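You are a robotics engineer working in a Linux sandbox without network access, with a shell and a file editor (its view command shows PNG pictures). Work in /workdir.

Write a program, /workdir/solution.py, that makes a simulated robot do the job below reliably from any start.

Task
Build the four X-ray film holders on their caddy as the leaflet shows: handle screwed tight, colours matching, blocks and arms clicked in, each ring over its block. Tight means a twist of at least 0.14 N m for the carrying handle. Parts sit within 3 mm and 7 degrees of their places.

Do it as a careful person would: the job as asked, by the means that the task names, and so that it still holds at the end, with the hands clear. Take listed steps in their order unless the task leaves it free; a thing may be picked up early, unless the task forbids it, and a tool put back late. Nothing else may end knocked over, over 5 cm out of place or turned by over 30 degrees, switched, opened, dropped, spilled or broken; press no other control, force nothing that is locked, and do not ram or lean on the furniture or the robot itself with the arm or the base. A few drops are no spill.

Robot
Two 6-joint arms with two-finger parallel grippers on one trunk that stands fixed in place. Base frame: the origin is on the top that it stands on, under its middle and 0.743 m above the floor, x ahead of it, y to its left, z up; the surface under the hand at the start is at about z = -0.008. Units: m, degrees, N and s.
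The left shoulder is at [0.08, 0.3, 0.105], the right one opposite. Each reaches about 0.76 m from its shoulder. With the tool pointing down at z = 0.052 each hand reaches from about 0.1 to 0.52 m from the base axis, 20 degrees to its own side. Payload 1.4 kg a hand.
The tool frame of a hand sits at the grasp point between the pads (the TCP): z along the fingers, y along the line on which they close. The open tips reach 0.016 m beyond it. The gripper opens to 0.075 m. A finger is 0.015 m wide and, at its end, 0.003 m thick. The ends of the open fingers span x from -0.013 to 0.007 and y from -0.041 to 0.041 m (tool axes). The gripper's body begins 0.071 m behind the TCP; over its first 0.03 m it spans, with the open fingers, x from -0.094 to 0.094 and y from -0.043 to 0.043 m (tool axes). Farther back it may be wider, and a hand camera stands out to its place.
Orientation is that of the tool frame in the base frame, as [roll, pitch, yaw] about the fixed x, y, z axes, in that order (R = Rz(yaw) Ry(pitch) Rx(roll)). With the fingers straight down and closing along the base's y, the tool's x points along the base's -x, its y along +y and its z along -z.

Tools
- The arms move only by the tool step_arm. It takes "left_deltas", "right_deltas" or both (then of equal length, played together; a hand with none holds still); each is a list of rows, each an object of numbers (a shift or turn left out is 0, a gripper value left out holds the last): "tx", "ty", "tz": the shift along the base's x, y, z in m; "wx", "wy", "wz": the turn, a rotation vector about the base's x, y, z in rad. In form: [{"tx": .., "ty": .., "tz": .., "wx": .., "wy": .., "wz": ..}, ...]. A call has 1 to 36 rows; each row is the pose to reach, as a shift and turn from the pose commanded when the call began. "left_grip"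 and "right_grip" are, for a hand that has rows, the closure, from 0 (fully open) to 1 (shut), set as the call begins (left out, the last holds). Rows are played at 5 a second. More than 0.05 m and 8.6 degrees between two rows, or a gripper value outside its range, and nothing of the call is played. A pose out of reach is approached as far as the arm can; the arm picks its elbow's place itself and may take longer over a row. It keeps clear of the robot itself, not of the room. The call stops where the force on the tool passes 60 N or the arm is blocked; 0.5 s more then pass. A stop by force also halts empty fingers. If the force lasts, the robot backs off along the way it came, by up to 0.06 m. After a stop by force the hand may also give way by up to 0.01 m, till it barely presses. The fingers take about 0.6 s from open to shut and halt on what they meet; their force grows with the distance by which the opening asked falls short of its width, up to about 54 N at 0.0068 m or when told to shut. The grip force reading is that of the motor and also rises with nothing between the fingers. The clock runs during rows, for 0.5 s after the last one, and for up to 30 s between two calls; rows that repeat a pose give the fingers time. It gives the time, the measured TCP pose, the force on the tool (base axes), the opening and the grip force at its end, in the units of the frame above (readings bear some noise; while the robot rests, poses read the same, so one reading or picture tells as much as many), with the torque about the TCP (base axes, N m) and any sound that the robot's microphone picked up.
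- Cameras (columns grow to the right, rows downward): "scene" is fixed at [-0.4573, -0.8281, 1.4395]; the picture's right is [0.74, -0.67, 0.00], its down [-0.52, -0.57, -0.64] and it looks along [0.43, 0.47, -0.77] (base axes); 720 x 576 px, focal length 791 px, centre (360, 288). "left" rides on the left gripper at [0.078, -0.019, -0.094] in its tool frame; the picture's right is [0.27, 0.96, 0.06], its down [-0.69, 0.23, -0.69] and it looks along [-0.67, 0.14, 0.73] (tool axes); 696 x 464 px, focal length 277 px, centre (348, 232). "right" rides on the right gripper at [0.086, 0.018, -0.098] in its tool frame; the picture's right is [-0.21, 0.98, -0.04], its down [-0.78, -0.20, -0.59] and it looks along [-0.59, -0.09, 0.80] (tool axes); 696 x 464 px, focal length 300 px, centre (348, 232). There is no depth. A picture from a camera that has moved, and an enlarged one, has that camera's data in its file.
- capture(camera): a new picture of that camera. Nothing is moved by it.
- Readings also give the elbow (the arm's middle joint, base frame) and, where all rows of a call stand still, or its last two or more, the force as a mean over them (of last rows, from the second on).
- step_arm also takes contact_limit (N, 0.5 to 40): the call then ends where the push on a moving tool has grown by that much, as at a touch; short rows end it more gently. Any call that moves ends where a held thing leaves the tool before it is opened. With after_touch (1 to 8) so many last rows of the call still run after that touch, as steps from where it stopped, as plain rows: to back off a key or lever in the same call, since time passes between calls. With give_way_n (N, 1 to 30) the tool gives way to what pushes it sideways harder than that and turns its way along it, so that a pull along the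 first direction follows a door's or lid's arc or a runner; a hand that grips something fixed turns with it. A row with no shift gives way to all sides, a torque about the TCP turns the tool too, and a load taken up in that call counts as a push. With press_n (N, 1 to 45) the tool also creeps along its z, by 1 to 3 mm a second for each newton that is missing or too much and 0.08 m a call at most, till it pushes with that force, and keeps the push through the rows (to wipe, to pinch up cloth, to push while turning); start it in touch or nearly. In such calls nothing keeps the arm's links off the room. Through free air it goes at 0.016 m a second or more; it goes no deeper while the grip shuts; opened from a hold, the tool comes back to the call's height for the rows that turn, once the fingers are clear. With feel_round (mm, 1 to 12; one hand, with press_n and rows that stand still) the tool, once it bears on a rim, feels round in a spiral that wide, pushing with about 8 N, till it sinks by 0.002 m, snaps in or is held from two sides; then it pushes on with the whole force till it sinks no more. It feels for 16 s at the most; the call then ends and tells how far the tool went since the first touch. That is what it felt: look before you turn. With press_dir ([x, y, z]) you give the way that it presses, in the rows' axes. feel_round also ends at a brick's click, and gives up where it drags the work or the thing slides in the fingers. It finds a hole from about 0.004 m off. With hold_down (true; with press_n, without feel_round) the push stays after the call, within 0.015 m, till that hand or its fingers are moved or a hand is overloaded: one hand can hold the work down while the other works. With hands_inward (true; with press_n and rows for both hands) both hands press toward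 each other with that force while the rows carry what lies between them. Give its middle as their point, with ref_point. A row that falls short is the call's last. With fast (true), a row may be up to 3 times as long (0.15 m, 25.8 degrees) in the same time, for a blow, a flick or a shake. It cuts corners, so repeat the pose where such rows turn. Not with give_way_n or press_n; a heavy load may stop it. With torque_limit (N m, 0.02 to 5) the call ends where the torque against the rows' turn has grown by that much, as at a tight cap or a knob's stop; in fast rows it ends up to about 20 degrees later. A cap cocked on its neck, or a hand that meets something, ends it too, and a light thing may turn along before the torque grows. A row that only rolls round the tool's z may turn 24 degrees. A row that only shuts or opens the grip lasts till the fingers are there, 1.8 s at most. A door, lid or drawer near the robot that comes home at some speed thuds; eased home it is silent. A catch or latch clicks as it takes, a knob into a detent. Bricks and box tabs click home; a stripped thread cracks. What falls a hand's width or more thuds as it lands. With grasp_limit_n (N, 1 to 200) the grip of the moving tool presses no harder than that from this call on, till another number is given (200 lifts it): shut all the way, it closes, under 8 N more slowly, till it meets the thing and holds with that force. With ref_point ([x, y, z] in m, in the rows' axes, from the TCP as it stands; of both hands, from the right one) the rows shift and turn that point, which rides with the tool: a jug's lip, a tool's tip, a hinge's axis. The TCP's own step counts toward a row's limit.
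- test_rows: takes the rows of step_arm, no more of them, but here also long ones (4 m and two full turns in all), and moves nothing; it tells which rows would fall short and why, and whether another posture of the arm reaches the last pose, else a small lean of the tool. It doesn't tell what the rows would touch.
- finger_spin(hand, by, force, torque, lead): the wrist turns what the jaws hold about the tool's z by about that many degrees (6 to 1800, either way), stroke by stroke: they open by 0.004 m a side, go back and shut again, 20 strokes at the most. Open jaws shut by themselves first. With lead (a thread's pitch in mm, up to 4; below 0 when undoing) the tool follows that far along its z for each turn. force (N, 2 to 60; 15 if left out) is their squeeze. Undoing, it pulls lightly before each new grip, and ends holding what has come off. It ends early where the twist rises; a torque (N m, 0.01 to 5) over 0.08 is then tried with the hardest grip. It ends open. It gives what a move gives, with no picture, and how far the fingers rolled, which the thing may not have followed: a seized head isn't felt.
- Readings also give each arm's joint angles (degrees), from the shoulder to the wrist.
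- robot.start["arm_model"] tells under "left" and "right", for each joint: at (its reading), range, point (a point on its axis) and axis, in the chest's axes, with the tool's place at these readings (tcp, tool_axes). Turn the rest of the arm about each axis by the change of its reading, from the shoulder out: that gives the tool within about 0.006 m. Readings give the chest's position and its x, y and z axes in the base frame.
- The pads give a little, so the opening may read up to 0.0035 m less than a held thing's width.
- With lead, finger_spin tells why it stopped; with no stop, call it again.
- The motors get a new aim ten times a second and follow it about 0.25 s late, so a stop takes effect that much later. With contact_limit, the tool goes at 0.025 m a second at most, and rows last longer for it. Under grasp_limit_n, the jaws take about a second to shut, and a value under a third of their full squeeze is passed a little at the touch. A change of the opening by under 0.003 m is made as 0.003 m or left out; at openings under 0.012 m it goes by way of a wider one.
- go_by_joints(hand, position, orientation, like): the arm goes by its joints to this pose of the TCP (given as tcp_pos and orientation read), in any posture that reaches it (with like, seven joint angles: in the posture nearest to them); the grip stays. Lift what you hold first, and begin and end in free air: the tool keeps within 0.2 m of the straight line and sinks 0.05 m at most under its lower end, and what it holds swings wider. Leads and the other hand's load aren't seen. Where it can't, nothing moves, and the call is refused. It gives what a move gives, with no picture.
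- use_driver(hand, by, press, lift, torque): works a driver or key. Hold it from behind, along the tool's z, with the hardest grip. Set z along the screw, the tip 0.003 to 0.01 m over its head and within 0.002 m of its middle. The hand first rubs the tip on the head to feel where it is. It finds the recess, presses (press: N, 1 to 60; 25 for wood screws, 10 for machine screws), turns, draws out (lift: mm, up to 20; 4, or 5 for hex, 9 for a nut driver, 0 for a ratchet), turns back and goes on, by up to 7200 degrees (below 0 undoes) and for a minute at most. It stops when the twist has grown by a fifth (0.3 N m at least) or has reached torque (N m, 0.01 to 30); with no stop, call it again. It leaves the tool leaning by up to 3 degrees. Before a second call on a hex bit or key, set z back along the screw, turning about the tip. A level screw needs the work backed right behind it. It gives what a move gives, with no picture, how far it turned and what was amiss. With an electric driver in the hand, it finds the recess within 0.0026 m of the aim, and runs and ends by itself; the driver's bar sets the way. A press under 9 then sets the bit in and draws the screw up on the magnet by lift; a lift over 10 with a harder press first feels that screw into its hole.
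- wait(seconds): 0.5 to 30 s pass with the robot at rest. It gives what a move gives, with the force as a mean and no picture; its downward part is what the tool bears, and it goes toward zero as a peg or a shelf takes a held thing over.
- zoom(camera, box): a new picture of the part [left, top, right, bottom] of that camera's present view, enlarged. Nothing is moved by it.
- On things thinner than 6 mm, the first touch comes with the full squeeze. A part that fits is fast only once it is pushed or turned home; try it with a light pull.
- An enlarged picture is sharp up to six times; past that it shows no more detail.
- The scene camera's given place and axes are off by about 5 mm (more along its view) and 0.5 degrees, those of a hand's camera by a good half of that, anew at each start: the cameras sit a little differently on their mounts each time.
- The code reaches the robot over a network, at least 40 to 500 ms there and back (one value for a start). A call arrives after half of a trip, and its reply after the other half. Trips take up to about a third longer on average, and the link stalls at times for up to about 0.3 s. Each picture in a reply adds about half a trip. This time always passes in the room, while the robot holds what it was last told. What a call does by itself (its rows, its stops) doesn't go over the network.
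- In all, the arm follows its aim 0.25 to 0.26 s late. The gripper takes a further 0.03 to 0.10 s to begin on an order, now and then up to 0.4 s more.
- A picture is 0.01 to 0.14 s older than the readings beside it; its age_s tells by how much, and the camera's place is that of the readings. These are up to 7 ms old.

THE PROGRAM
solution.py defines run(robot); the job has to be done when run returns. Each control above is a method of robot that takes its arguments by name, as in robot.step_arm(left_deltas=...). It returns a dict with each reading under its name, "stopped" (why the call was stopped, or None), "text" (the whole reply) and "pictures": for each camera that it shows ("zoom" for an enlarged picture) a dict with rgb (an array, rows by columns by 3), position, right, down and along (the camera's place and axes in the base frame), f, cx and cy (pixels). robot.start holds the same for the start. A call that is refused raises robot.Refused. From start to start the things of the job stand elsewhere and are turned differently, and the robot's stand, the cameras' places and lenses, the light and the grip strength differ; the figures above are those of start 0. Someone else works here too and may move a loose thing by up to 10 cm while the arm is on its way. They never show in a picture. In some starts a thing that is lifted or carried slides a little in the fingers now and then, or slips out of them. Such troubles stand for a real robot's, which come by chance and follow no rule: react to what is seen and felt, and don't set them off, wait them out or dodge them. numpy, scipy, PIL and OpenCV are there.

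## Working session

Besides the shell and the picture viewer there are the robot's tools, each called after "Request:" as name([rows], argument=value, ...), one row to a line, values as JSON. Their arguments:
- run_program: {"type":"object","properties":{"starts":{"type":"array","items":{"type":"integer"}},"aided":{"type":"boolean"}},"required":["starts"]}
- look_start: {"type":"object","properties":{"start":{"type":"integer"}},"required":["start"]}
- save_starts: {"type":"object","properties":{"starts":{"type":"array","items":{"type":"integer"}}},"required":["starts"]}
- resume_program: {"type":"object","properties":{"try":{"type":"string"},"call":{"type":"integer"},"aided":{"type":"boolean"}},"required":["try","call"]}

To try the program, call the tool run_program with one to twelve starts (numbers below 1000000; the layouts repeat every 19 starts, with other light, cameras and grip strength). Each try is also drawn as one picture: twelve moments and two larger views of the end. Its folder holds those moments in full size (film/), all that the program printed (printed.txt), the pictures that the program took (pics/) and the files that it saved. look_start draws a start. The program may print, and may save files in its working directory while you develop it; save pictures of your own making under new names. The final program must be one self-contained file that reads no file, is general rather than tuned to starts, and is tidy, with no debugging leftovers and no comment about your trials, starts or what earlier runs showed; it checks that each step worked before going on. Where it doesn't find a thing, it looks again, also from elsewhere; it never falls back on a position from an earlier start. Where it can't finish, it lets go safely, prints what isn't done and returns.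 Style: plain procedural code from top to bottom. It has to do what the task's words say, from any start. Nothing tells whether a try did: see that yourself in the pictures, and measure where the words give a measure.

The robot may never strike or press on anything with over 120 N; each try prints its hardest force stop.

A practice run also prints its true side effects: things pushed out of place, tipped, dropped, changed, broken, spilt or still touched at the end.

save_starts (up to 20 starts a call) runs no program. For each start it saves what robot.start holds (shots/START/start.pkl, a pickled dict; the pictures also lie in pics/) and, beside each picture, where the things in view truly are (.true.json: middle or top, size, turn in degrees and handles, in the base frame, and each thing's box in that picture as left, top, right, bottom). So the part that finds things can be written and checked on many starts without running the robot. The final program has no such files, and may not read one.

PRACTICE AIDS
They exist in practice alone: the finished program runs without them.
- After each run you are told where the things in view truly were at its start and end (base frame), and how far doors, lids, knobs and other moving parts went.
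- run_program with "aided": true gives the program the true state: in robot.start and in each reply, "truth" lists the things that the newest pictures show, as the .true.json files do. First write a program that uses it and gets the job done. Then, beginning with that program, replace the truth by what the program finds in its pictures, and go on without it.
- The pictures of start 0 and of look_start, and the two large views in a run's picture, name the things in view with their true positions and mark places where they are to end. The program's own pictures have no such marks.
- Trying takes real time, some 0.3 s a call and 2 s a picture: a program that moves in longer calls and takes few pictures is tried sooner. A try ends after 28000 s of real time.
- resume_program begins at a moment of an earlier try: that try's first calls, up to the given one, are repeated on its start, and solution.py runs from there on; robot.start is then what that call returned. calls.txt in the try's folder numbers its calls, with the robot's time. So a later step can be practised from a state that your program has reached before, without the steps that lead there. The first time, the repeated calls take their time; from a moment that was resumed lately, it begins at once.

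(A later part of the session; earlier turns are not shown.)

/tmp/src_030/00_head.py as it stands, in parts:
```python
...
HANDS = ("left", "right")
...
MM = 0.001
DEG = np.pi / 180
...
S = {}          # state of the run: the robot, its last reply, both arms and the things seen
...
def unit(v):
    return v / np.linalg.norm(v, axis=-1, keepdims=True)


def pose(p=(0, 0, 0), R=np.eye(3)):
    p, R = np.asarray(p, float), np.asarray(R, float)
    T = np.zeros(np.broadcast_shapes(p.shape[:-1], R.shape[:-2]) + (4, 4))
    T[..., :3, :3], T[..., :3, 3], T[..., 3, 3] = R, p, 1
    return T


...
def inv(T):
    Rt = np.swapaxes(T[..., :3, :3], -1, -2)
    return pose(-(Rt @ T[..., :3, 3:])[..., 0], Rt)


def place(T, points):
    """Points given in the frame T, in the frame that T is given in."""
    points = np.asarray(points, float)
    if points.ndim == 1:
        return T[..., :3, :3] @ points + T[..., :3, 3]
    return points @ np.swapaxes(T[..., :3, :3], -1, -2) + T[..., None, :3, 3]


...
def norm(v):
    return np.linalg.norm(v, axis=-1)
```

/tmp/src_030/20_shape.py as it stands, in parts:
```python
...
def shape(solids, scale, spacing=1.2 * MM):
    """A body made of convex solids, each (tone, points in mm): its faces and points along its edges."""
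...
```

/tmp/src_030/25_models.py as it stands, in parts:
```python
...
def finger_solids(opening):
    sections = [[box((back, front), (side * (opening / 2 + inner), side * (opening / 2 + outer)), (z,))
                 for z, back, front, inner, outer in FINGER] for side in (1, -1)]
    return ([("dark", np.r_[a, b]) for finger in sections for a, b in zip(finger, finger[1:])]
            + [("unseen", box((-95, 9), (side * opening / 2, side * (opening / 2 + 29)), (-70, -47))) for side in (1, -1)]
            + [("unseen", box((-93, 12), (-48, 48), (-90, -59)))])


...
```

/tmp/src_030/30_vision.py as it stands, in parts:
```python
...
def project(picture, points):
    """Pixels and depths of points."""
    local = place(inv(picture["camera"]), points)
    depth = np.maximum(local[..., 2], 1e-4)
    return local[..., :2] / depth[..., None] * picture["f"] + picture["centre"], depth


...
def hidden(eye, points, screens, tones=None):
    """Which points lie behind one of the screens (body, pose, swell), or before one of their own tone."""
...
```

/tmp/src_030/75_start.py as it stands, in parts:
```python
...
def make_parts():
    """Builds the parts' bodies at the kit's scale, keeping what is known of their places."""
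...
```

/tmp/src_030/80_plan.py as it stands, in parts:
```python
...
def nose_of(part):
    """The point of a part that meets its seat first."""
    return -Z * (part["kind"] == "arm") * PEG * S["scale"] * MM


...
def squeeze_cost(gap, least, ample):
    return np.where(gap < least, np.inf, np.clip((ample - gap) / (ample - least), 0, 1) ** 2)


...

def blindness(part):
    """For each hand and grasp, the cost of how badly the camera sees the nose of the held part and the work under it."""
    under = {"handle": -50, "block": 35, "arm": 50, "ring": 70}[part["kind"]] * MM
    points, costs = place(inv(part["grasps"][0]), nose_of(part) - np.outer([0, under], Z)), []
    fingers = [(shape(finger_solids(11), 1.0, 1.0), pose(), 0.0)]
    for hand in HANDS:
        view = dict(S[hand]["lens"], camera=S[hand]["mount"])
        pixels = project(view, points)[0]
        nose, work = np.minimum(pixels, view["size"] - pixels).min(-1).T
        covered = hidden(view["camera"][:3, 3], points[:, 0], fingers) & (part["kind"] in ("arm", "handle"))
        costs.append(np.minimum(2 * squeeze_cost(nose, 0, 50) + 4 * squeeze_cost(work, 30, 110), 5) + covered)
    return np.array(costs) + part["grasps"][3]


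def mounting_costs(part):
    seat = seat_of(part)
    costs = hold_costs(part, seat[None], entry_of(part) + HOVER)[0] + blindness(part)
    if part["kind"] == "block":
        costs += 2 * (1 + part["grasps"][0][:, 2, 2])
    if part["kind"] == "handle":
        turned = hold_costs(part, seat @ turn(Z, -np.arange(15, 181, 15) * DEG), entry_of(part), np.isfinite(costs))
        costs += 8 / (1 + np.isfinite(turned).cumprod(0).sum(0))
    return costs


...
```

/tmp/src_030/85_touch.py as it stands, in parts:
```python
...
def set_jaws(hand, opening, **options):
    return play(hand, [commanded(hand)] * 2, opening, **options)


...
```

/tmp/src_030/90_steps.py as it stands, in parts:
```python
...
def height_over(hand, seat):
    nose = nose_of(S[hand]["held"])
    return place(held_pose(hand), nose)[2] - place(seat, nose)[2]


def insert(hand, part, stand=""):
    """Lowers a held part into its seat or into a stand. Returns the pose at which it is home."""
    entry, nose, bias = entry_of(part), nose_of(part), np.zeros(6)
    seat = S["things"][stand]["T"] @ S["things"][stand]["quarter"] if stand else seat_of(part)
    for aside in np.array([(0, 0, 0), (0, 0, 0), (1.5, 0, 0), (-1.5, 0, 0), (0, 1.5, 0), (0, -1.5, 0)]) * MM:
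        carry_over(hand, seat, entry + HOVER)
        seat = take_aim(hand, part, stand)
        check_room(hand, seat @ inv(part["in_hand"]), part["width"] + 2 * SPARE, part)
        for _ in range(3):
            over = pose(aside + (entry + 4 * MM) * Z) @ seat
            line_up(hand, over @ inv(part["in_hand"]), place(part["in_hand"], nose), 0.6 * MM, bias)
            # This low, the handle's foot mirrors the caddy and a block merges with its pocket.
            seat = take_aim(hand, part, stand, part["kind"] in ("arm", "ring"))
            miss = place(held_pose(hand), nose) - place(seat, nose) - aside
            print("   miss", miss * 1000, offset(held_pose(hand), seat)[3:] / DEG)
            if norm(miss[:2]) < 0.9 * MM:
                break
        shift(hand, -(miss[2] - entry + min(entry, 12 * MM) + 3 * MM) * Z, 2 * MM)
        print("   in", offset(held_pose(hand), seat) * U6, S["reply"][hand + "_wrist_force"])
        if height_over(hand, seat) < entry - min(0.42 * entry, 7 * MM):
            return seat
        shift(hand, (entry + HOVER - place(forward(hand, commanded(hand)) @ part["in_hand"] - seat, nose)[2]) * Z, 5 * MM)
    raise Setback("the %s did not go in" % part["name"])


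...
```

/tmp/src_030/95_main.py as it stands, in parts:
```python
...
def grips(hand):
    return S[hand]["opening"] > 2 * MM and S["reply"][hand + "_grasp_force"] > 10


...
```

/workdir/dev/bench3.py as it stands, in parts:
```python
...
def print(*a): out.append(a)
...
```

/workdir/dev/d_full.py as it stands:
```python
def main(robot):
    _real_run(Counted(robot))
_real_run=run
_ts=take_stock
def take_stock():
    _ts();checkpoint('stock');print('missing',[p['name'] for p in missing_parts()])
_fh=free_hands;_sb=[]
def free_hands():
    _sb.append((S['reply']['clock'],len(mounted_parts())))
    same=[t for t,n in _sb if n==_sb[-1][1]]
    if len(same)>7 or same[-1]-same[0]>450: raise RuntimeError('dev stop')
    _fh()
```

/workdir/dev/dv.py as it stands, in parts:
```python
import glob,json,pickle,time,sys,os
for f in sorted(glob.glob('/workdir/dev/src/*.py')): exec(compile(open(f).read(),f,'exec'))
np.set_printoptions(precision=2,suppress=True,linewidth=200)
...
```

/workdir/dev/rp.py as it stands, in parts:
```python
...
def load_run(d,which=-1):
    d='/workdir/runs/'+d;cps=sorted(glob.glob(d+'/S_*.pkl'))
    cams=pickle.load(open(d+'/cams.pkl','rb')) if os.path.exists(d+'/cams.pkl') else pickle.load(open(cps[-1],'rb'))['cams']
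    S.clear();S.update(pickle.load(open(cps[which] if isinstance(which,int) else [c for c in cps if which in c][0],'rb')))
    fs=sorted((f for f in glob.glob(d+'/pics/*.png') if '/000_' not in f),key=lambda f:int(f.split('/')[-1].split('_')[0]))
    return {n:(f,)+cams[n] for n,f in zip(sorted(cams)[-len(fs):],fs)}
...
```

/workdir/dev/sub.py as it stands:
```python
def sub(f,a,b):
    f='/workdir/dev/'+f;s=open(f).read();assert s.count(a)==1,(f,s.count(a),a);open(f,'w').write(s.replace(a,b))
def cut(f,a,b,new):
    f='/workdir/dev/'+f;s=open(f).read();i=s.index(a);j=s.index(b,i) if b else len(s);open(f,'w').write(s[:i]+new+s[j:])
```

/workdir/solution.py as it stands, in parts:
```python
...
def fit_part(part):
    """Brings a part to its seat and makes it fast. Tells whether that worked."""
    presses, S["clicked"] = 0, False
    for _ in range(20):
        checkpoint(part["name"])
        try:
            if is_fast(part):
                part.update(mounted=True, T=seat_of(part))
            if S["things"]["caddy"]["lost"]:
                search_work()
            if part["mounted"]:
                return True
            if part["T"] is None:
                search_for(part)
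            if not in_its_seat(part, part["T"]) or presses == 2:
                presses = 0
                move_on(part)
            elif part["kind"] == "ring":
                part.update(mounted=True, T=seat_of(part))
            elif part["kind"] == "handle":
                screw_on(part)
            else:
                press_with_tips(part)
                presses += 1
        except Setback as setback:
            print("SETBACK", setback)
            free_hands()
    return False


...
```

```bash
cd /workdir/dev; for d in ../runs/029_* ../runs/030_*; do awk -v n=$(basename $d) 'BEGIN{printf "%s ",substr(n,10)} /heard.*snap/{s=1} $4=="tips"{t="t"} s&&($4=="push"||$4=="tips"||$4=="in"||$4=="low"){gsub(/[][,]/," ");printf "%s%s(%.0f) ",t,($4=="push"?$5:$4),$NF;s=0;t=""} END{print ""}' $d/log.txt; done; grep -l blocked ../runs/02[789]*/log.txt ../runs/030*/log.txt | tr '\n' ' '
```

```text
10 22(21) 22(20) 22(20) 12(10) 13(12) 8(6) 8(7) 13(12) 
11 30(24) 37(32) 22(20) 30(28) 13(15) t22(20) t22(20) t12(9) 
13 in(4) in(3) in(4) in(4) 13(11) t22(20) 13(10) t22(21) 
14 37(34) in(5) 37(34) 43(39) 13(9) 13(10) t22(19) 13(11) 
15 37(34) 37(34) 43(40) 30(26) t37(34) t22(19) 
16 43(38) 37(35) 43(39) 37(34) 13(12) 13(10) 13(10) 13(12) 
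18 
4 12(12) 22(18) 22(19) 12(10) t30(26) t37(34) t37(35) t37(33) 
7 12(10) 22(21) 12(11) 12(11) t22(20) 13(10) 13(12) t12(10) 
8 22(21) 22(21) 12(9) 22(22) t30(26) t37(32) t22(20) t30(25) 
9 22(20) 12(10) 12(10) 30(28) t22(21) t22(20) t22(19) t37(35) 
15 37(32) 43(41) 37(34) 30(28) t37(33) t22(20) t37(35) t30(24) 
18 37(33) 37(36) 37(35) 37(32) in(4) 8(3) low(1) in(2) 
19 30(28) 37(34) 37(33) 30(29) t30(26) t37(36) t37(36) t30(28) 
20 12(11) 12(9) 12(10) 12(10) 13(13) 13(12) 13(12) 13(12) 
21 in(4) 12(11) in(5) 12(12) 13(10) t22(22) low(8) t12(9) 
22 37(37) 37(33) in(4) 37(35) t22(20) t30(26) t30(26) t22(21) 
25 22(18) 12(9) 12(10) 22(20) 8(5) 13(11) 8(4) 8(7) 
26 12(10) 12(9) 12(10) 12(10) t37(34) t37(34) t37(34) t30(28) 
28 22(21) 37(34) 43(40) 37(36) t22(22) t22(20) t22(20) t12(10) 
31 37(34) 30(25) 30(26) 30(28) 8(7) 13(12) in(4) 8(6) 
32 37(35) 37(34) 43(40) 37(35) t22(22) t30(27) t30(26) t22(19) 
35 37(34) 37(34) 43(41) 37(34) 13(12) t22(23) t22(20) t12(9) 
../runs/028_start1/log.txt ../runs/030_start22/log.txt 
```

```bash
cd /workdir/dev; ./lg 030_start18 618 672 | cut -c1-110 | grep -v -E '^[0-9]+ (work|line|down|fit)' | head -24; echo;  ./lg 030_start26 585 606 | cut -c1-110 | grep -v -E '^[0-9]+ (work|line|down|fit)'
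```

```text
619 seat [-0.16 -0.28 0.09 -2.55 0.34 0.3 ]
619 blue ring
619 plan left w14 lean -15>-15 SEAT [0.6 0.9|0.4 0.1]
622 seen [ 0.3 -1.25 2.28 2.22 -0.53 0.77] open 22.3 21.9
629 shut [ 0.35 -0.12 0.74 0.25 -0.25 -0.03] open 12.1 12.9
634 hand [-0.04 0.4 1.19 -0.77 1.13 -0.91] 0.94 0.94 6
639 hand [-1.19 0.22 1.18 -0.6 -2.91 -0.56] 0.94 0.94 6
639 miss [ 1.3 1.5 47.56] [2.8 0.09 0.47]
642 hand [ 0.17 0.18 -0.38 0.21 -0.62 -0.14] 0.94 0.94 6
642 miss [-0.19 0.27 43.3 ] [0.87 0.28 0.08]
643 in [-0.43 0.34 27.38 1.08 0.26 0.16] [3.1, -0.8, 1.6]
644 low [-0.94 -0.01 21.81 -0.62 -1.71 0.53] [3.2, 1.3, 9.1]
645 low [-1.03 -0.86 19.72 -3.03 -2.1 0.95] [0.7, 7.3, 16.8]
645 SETBACK the blue ring did not go all the way in
649 hand [ 0.21 0.05 -0.72 0.04 -0.73 0.25] 0.94 0.94 6
651 put [ 0.44 0.62 3.48 -0.06 -0.3 -0.15]
654 plan left w14 lean +23>+22 SEAT [0.9 1.0|0.1 0.1]
656 seen [ 0.8 1.76 0.85 0.02 0.24 -0.35] open 21.9 21.9
660 shut [ 0.07 0.26 0.07 -0.18 0.03 -0.4 ] open 11.7 12.9
665 hand [ 0.49 -0.07 0.56 -0.13 0.05 -0.58] 0.99 0.99 6
670 hand [ 0.02 -0. -0.05 -0.05 0.01 -0.04] 1.00 1.00 6
670 miss [ 0.65 0.6 46.17] [0.15 0.06 0.02]
671 in [-0.31 0.92 26.53 0.17 -0.02 -0.13] [4.1, -2.8, 1.3]
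672 low [-0.28 0.13 0.06 0.08 -0.19 -0.17] [2.5, -1.4, 1.9]

586 hand [-0.84 0.86 2.26 -0.77 2.8 -1.14] 0.96 0.96 6
586 miss [-0.88 0.8 44.35] [-2.83 1.32 0.09]
589 hand [ 0.5 0.33 -1.28 0.69 -1.52 -0.23] 0.97 0.97 6
589 miss [-0.24 -0.88 49.61] [ 1.46 -0.9 -0.12]
595 hand [-0.13 0.72 -0.43 -0.36 -2.69 -0.38] 0.96 0.96 6
595 miss [ 0.26 0.08 47.95] [ 2.75 0.3 -0.56]
596 in [-0.51 0.44 30.6 2.8 0.31 -0.52] [3.7, -0.1, 3.3]
597 low [ 0.15 0.66 25.52 0.9 -1.75 -0.01] [0.9, 3.3, 13.5]
597 SETBACK the blue ring did not go all the way in
601 hand [-0.3 -0. -0.65 0.86 -4.98 0.71] 0.98 0.98 6
603 put [ 1.49 -0.42 2.24 -0.19 -0.14 0.28]
```

```bash
cd /workdir/dev; python3 - <<'EOF'
import re,glob,numpy as np,collections
R=collections.defaultdict(list)
for f in glob.glob('/workdir/runs/029*/log.txt')+glob.glob('/workdir/runs/030*/log.txt'):
    kind=None;cur=None
    for l in open(f):
        l=l[14:].strip()
        m=re.fullmatch(r'(?:\w+ )?(handle|block|arm|ring)',l)
        if m: kind=m[1]
        m=re.match(r'plan \w+ w(\d+) lean \S+>(\S+) (SEAT|stand|tbl)',l)
        if m: cur=dict(h=[],ins=0,sb=0);R[kind,int(m[1]),int(round(float(m[2])/7.5)*7.5),m[3]].append(cur)
        if cur is None: continue
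        if l.startswith('hand ['): cur['h'].append([float(x) for x in re.findall(r'-?\d+\.?\d*',l)[:8]])
        if l.startswith('in ['): cur['ins']+=1
        if 'SETBACK' in l and cur['h']: cur['sb']+=1
for k in sorted(R):
    v=[c for c in R[k] if c['h']]
    if k[3]=='tbl' or not v: continue
    later=np.array([h for c in v for h in c['h'][1:]]).reshape(-1,8)
    print(k,len(v),'ins',sum(c['ins'] for c in v),'sb',sum(c['sb'] for c in v),'score %.2f'%np.mean([c['h'][0][6] for c in v]),('noise %.1fmm %.1fdeg'%(np.sqrt((later[:,:3]**2).sum(1).mean()),np.sqrt((later[:,3:6]**2).sum(1).mean())) if len(later) else ''))
EOF
```

```text
('arm', 11, -60, 'SEAT') 2 ins 5 sb 0 score 0.99 noise 0.5mm 0.5deg
('arm', 11, -60, 'stand') 7 ins 7 sb 0 score 0.98 noise 0.4mm 0.4deg
('arm', 11, -52, 'stand') 55 ins 56 sb 1 score 0.96 noise 0.5mm 0.4deg
('arm', 11, -45, 'stand') 9 ins 9 sb 0 score 0.95 noise 0.5mm 0.5deg
('arm', 11, 0, 'SEAT') 3 ins 3 sb 0 score 0.93 noise 0.4mm 0.6deg
('arm', 11, 7, 'SEAT') 33 ins 32 sb 2 score 0.96 noise 0.7mm 0.4deg
('arm', 11, 15, 'SEAT') 15 ins 15 sb 0 score 0.95 noise 0.5mm 0.5deg
('arm', 11, 22, 'SEAT') 5 ins 5 sb 0 score 0.96 noise 0.5mm 0.3deg
('arm', 11, 30, 'SEAT') 6 ins 6 sb 0 score 0.96 noise 0.9mm 0.6deg
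('arm', 11, 37, 'SEAT') 2 ins 2 sb 0 score 0.96 noise 0.4mm 0.4deg
('arm', 11, 45, 'SEAT') 1 ins 1 sb 0 score 0.98 noise 1.0mm 0.8deg
('arm', 11, 52, 'SEAT') 2 ins 2 sb 0 score 0.95 noise 0.1mm 0.4deg
('arm', 11, 60, 'stand') 2 ins 2 sb 0 score 0.94 noise 0.4mm 0.5deg
('arm', 11, 67, 'SEAT') 4 ins 1 sb 3 score 0.96 noise 0.5mm 1.0deg
('arm', 11, 67, 'stand') 3 ins 6 sb 0 score 0.93 noise 0.7mm 1.0deg
('arm', 14, -45, 'SEAT') 1 ins 1 sb 0 score 0.93 noise 0.2mm 0.1deg
('arm', 14, -37, 'stand') 1 ins 1 sb 0 score 0.97 noise 0.2mm 0.3deg
('arm', 14, -15, 'SEAT') 10 ins 10 sb 0 score 0.94 noise 0.4mm 1.1deg
('arm', 14, -15, 'stand') 1 ins 1 sb 0 score 0.89 noise 0.2mm 0.6deg
('arm', 16, 22, 'SEAT') 7 ins 6 sb 1 score 0.90 noise 0.8mm 1.5deg
('block', 13, -30, 'SEAT') 2 ins 3 sb 1 score 0.42 noise 2.3mm 3.6deg
('block', 13, -22, 'SEAT') 3 ins 3 sb 0 score 0.98 
('block', 13, -15, 'SEAT') 1 ins 1 sb 0 score 0.91 
('block', 13, -7, 'SEAT') 3 ins 3 sb 0 score 1.00 
('block', 13, 0, 'SEAT') 13 ins 13 sb 0 score 0.98 
('block', 13, 7, 'SEAT') 12 ins 12 sb 0 score 0.93 
('block', 13, 15, 'SEAT') 1 ins 1 sb 0 score 1.00 
('block', 13, 22, 'SEAT') 5 ins 5 sb 1 score 0.97 
('block', 13, 45, 'SEAT') 3 ins 3 sb 0 score 0.95 
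('block', 20, -30, 'SEAT') 5 ins 7 sb 0 score 0.88 noise 3.4mm 4.3deg
('block', 20, -22, 'SEAT') 3 ins 3 sb 0 score 1.00 
('block', 20, -15, 'SEAT') 1 ins 1 sb 0 score 1.00 
('block', 20, -7, 'SEAT') 1 ins 1 sb 0 score 0.51 
('block', 20, 0, 'SEAT') 7 ins 7 sb 0 score 0.80 
('block', 20, 7, 'SEAT') 10 ins 10 sb 0 score 0.95 
('block', 20, 15, 'SEAT') 6 ins 6 sb 0 score 0.97 
('block', 20, 22, 'SEAT') 7 ins 7 sb 0 score 0.94 
('block', 20, 37, 'SEAT') 2 ins 2 sb 0 score 0.95 
('block', 20, 45, 'SEAT') 4 ins 4 sb 0 score 0.93 
('handle', 28, 15, 'SEAT') 8 ins 8 sb 0 score 0.98 
('handle', 28, 22, 'SEAT') 10 ins 10 sb 0 score 0.98 
('handle', 28, 30, 'SEAT') 4 ins 4 sb 0 score 0.96 
('ring', 14, -37, 'SEAT') 1 ins 1 sb 0 score 0.99 noise 0.2mm 0.2deg
('ring', 14, -30, 'SEAT') 7 ins 7 sb 0 score 0.96 noise 0.9mm 0.9deg
('ring', 14, -22, 'SEAT') 10 ins 15 sb 1 score 0.96 noise 1.0mm 1.3deg
('ring', 14, -15, 'SEAT') 6 ins 6 sb 2 score 0.94 noise 1.4mm 2.6deg
('ring', 14, 7, 'SEAT') 3 ins 3 sb 0 score 0.69 noise 0.6mm 0.3deg
('ring', 14, 15, 'SEAT') 15 ins 15 sb 0 score 0.87 noise 0.5mm 0.2deg
('ring', 14, 22, 'SEAT') 26 ins 26 sb 0 score 0.92 noise 0.2mm 0.2deg
('ring', 14, 30, 'SEAT') 13 ins 13 sb 0 score 0.95 noise 0.2mm 0.2deg
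('ring', 14, 37, 'SEAT') 5 ins 5 sb 0 score 0.91 noise 0.9mm 0.5deg
('ring', 14, 45, 'SEAT') 1 ins 1 sb 1 score 0.94 noise 0.1mm 0.2deg
```

```bash
cd /workdir/dev; python3 - <<'EOF'
from sub import *
f='src/80_plan.py'
cut(f,'def blindness(part):','def mounting_costs','''def blindness(part):
    """For each hand and grasp, the cost of how badly the camera sees the held part, its nose and the work under it."""
    kind, in_hand, costs = part["kind"], inv(part["grasps"][0]), []
    under = {"handle": -50, "block": 35, "arm": 50, "ring": 70}[kind] * MM
    points = place(in_hand, nose_of(part) - np.outer([0, under], Z))
    fingers = [(shape(finger_solids(11), 1.0, 1.0), pose(), 0.0)]
    for hand in HANDS:
        view, eye = dict(S[hand]["lens"], camera=S[hand]["mount"]), S[hand]["mount"][:3, 3]
        pixels = project(view, points)[0]
        nose, work = np.minimum(pixels, view["size"] - pixels).min(-1).T
        cost = np.minimum(2 * squeeze_cost(nose, 0, 50) + 4 * squeeze_cost(work, 30, 110), 5)
        if kind in ("arm", "handle"):
            cost += hidden(eye, points[:, 0], fingers)
        else:
            slant = norm(np.cross(unit(place(in_hand, part["body"]["middle"]) - eye), in_hand[:, :3, 2]))
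            cost += np.interp(slant, [0.15, 0.38], [2.5, 0])
        costs.append(cost)
    return np.array(costs) + part["grasps"][3]


''')
f='src/90_steps.py'
sub(f,'''    for _ in range(3):
        if height_over(hand, seat) > 1.5 * MM and''','''    if S[hand]["held"]["kind"] == "ring":
        # In a light grip the ring can tilt to suit its rod.
        set_jaws(hand, 0, grasp_limit_n=16)
    for _ in range(3):
        if height_over(hand, seat) > 1.5 * MM and''')
sub('src/95_main.py','"_grasp_force"] > 10','"_grasp_force"] > 7')
EOF
./mk d_full.py; cat > t4.py <<'EOF'
exec(open('rp.py').read())
P=load_run('030_start15','stock');make_parts()
for name in ('handle','blue block','blue arm','blue ring'):
  part=S['things'][name];G,w,c,m=part['grasps'];b=blindness(part)
  k=np.flatnonzero((c+m<0.05)&(G[:,2,2]<-0.25))
  for kk in (k[:21],k[21:42]):
    lean=-np.arcsin(G[kk,2,0])/DEG;kk=kk[np.argsort(lean)];print(name,b[0,kk].round(1))
print(np.sort(lean).round())
EOF
python3 t4.py; for s in 20:425 19:653 21:180 32:327; do ./lg 030_start${s%:*} $((${s#*:}-9)) $((${s#*:}+9)) | cut -c1-110 | grep -E '^[0-9]+ (fit|put|plan|SETB|low)'; echo; done
```

```text
handle [1.  1.  1.  1.  1.  1.  1.  0.  0.  0.  0.  0.  0.  0.  0.2 1.5 5.  5.  5.  5.  5. ]
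handle [1.  1.  1.  1.  1.  1.  1.  0.  0.  0.  0.  0.  0.  0.  0.2 1.5 5.  5.  5.  5.  5. ]
blue block [0.  0.  0.  0.6 1.8 2.5 2.5 2.  0.8 0.  0.  0.  0.  0.  0.  0.2 0.4 0.7 0.9 1.1 1. ]
blue block [0.  0.  0.6 1.8 2.5 2.5 2.  0.8 0.  0.  0.  0.  0.  0.  0.  0.  0.  0.2 0.4 0.6 0.9]
blue arm [0.  0.  0.  0.  0.  0.  0.  0.  0.  0.  0.  0.  0.  0.  0.1 0.5 1.1 1.8 2.6 3.4 5. ]
blue arm [0.  0.  0.  0.  0.  0.  0.  0.  0.  0.  0.  0.  0.  0.  0.1 0.5 1.1 1.8 2.6 3.4 5. ]
blue ring [0.  0.  0.  0.  0.  1.  2.1 2.5 2.5 1.4 0.  0.  0.  0.1 0.4 1.  1.8 2.9 5.  5.  5. ]
blue ring [0.  1.1 2.4 2.5 2.3 1.2 0.  0.  0.  0.  0.  0.  0.  0.1 0.4 1.  1.8 2.9 5.  5.  5. ]
[-75. -68. -60. -52. -45. -38. -30. -22. -15.  -7.   0.   7.  15.  23.  30.  38.  45.  52.  60.  68.  75.]
421 plan right w14 lean -6>-12 tbl(27,-18,t0) [1.0 9.5|1.0 0.5]
425 fit ['green arm'] 0.03 0.00 [ 352.75 -195.27 5.1 ] up [-0.11 0.99 0.05]
425 fit ['green arm'] 0.06 0.00 [ 352.61 -196.37 5.77] up [-0.1 0.99 0.05]
425 SETBACK the green arm is not where it was
428 fit ['green arm'] 0.13 0.06 [ 331.75 -225.79 9.19] up [-0.12 -0.96 0.23]
431 fit ['green arm'] 0.86 0.41 [ 397.79 -240.63 6.61] up [-0.07 1. 0. ]
431 plan right w11 lean +37>-52 stand 2 [1.0 4.2|0.8 0.5]
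433 fit ['green arm'] 0.95 0.00 [ 397.96 -241.36 6.8 ] up [-0.08 1. 0. ]

647 put [-0.83 1.46 1.65 -0.03 -0. -0.19]
650 plan right w11 lean +42>-52 stand 2 [0.9 4.0|0.6 0.3]
653 fit ['green arm'] 0.06 0.00 [336.78 -94.81 5.3 ] up [ 0.09 0.99 -0.1 ]
653 fit ['green arm'] 0.27 0.00 [346.8 -95.67 12.92] up [-0.01 1. 0.02]
653 SETBACK the green arm is not where it was
656 fit ['green arm'] 0.94 0.50 [401.5 -92.14 7.39] up [-0.07 1. -0. ]
658 fit ['green arm'] 0.92 0.00 [401.7 -91.99 7.21] up [-0.07 1. 0. ]
658 plan right w11 lean +37>-52 stand 2 [2.1 4.0|0.9 0.3]
660 fit ['green arm'] 0.87 0.00 [402.19 -92.06 7.44] up [-0.07 1. -0. ]

177 plan left w13 lean -7>-7 SEAT [0.2 1.3|0.0 0.2]
180 fit ['red block'] 0.00 0.00 [189.5 169.61 0.18] up [-0.24 0. 0.97]
180 fit ['red block'] 0.00 0.00 [189.5 169.61 0.18] up [-0.24 0. 0.97]
180 SETBACK the red block is not where it was
183 fit ['red block'] 0.00 0.00 [189.5 169.61 0.18] up [-0.24 0. 0.97]
186 fit ['red block'] 0.73 0.32 [130.04 120.67 22.93] up [-0.12 -0.82 -0.55]
188 fit ['red block'] 1.00 0.70 [124.14 112.93 -2.4 ] up [ 0.01 -0. 1. ]

320 put [ 0.51 -1.68 1.32 -0.19 -0.14 -0.16]
323 plan left w13 lean +7>+7 SEAT [0.0 0.0|0.0 0.0]
327 fit ['blue block'] 0.00 0.00 [184.02 -55.34 -9. ] up [0. 0. 1.]
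327 fit ['blue block'] 0.50 0.33 [171.42 -9.36 -6.52] up [-0.09 -0.01 1. ]
327 SETBACK the blue block is not where it was
331 fit ['blue block'] 1.00 0.83 [176. -0.94 -7.78] up [ 0. -0. 1.]
333 fit ['blue block'] 0.86 0.00 [176.38 -2.29 -6.93] up [ 0. -0. 1.]
333 plan left w20 lean -7>-7 SEAT [0.2 0.5|0.0 0.0]
336 fit ['blue block'] 1.00 0.00 [176.73 -1.16 -7.41] up [ 0.01 -0. 1. ]
```

```bash
cd /workdir/dev; cat > fin <<'EOF'
#!/usr/bin/env python3
# builds the final file (debug lines stripped) -> argv[1] (default /workdir/solution.py)
import glob,re,sys,ast,builtins
s=''.join(open(f).read().rstrip('\n')+'\n\n\n' for f in sorted(glob.glob('/workdir/dev/src/*.py'))).rstrip('\n')+'\n'
s=''.join(l for l in s.splitlines(True) if not re.match(r'\s*(print\("  |overlay\(|checkpoint\(|S\["dev"\])',l))
s=s.replace('print("SETBACK", setback)','print("Trying again because", setback)')
t=ast.parse(s)
for w in ('U6','gdesc','overlay','checkpoint','"dev"','open('): assert w not in s,w
loads={n.id for n in ast.walk(t) if isinstance(n,ast.Name) and isinstance(n.ctx,ast.Load)}
top={n.name for n in t.body if isinstance(n,(ast.FunctionDef,ast.ClassDef))}|{x.id for n in t.body if isinstance(n,ast.Assign) for g in n.targets for x in ast.walk(g) if isinstance(x,ast.Name)}|{(a.asname or a.name) for n in t.body if isinstance(n,(ast.Import,ast.ImportFrom)) for a in n.names}
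print('unused globals',top-loads-{'run'})
for f in t.body:
    if isinstance(f,ast.FunctionDef):
        st={n.id for n in ast.walk(f) if isinstance(n,ast.Name) and isinstance(n.ctx,ast.Store)}|{a.arg for a in ast.walk(f) if isinstance(a,ast.arg)}|{g.name for g in ast.walk(f) if isinstance(g,(ast.FunctionDef,ast.ExceptHandler)) and g is not f and g.name}
        ld={n.id for n in ast.walk(f) if isinstance(n,ast.Name) and isinstance(n.ctx,ast.Load)}
        if st-ld-{'_'}: print('unused in',f.name,st-ld-{'_'})
        if ld-st-top-set(dir(builtins)): print('UNDEFINED in',f.name,ld-st-top-set(dir(builtins)))
open(sys.argv[1] if len(sys.argv)>1 else '/workdir/solution.py','w').write(s);print(len(s.splitlines()),'lines, longest',max(map(len,s.splitlines())))
EOF
chmod +x fin; ./fin /tmp/final.py; ./mk d_full.py
```

```text
unused globals set()
unused in find_in_hand {'score'}
2270 lines, longest 133
```

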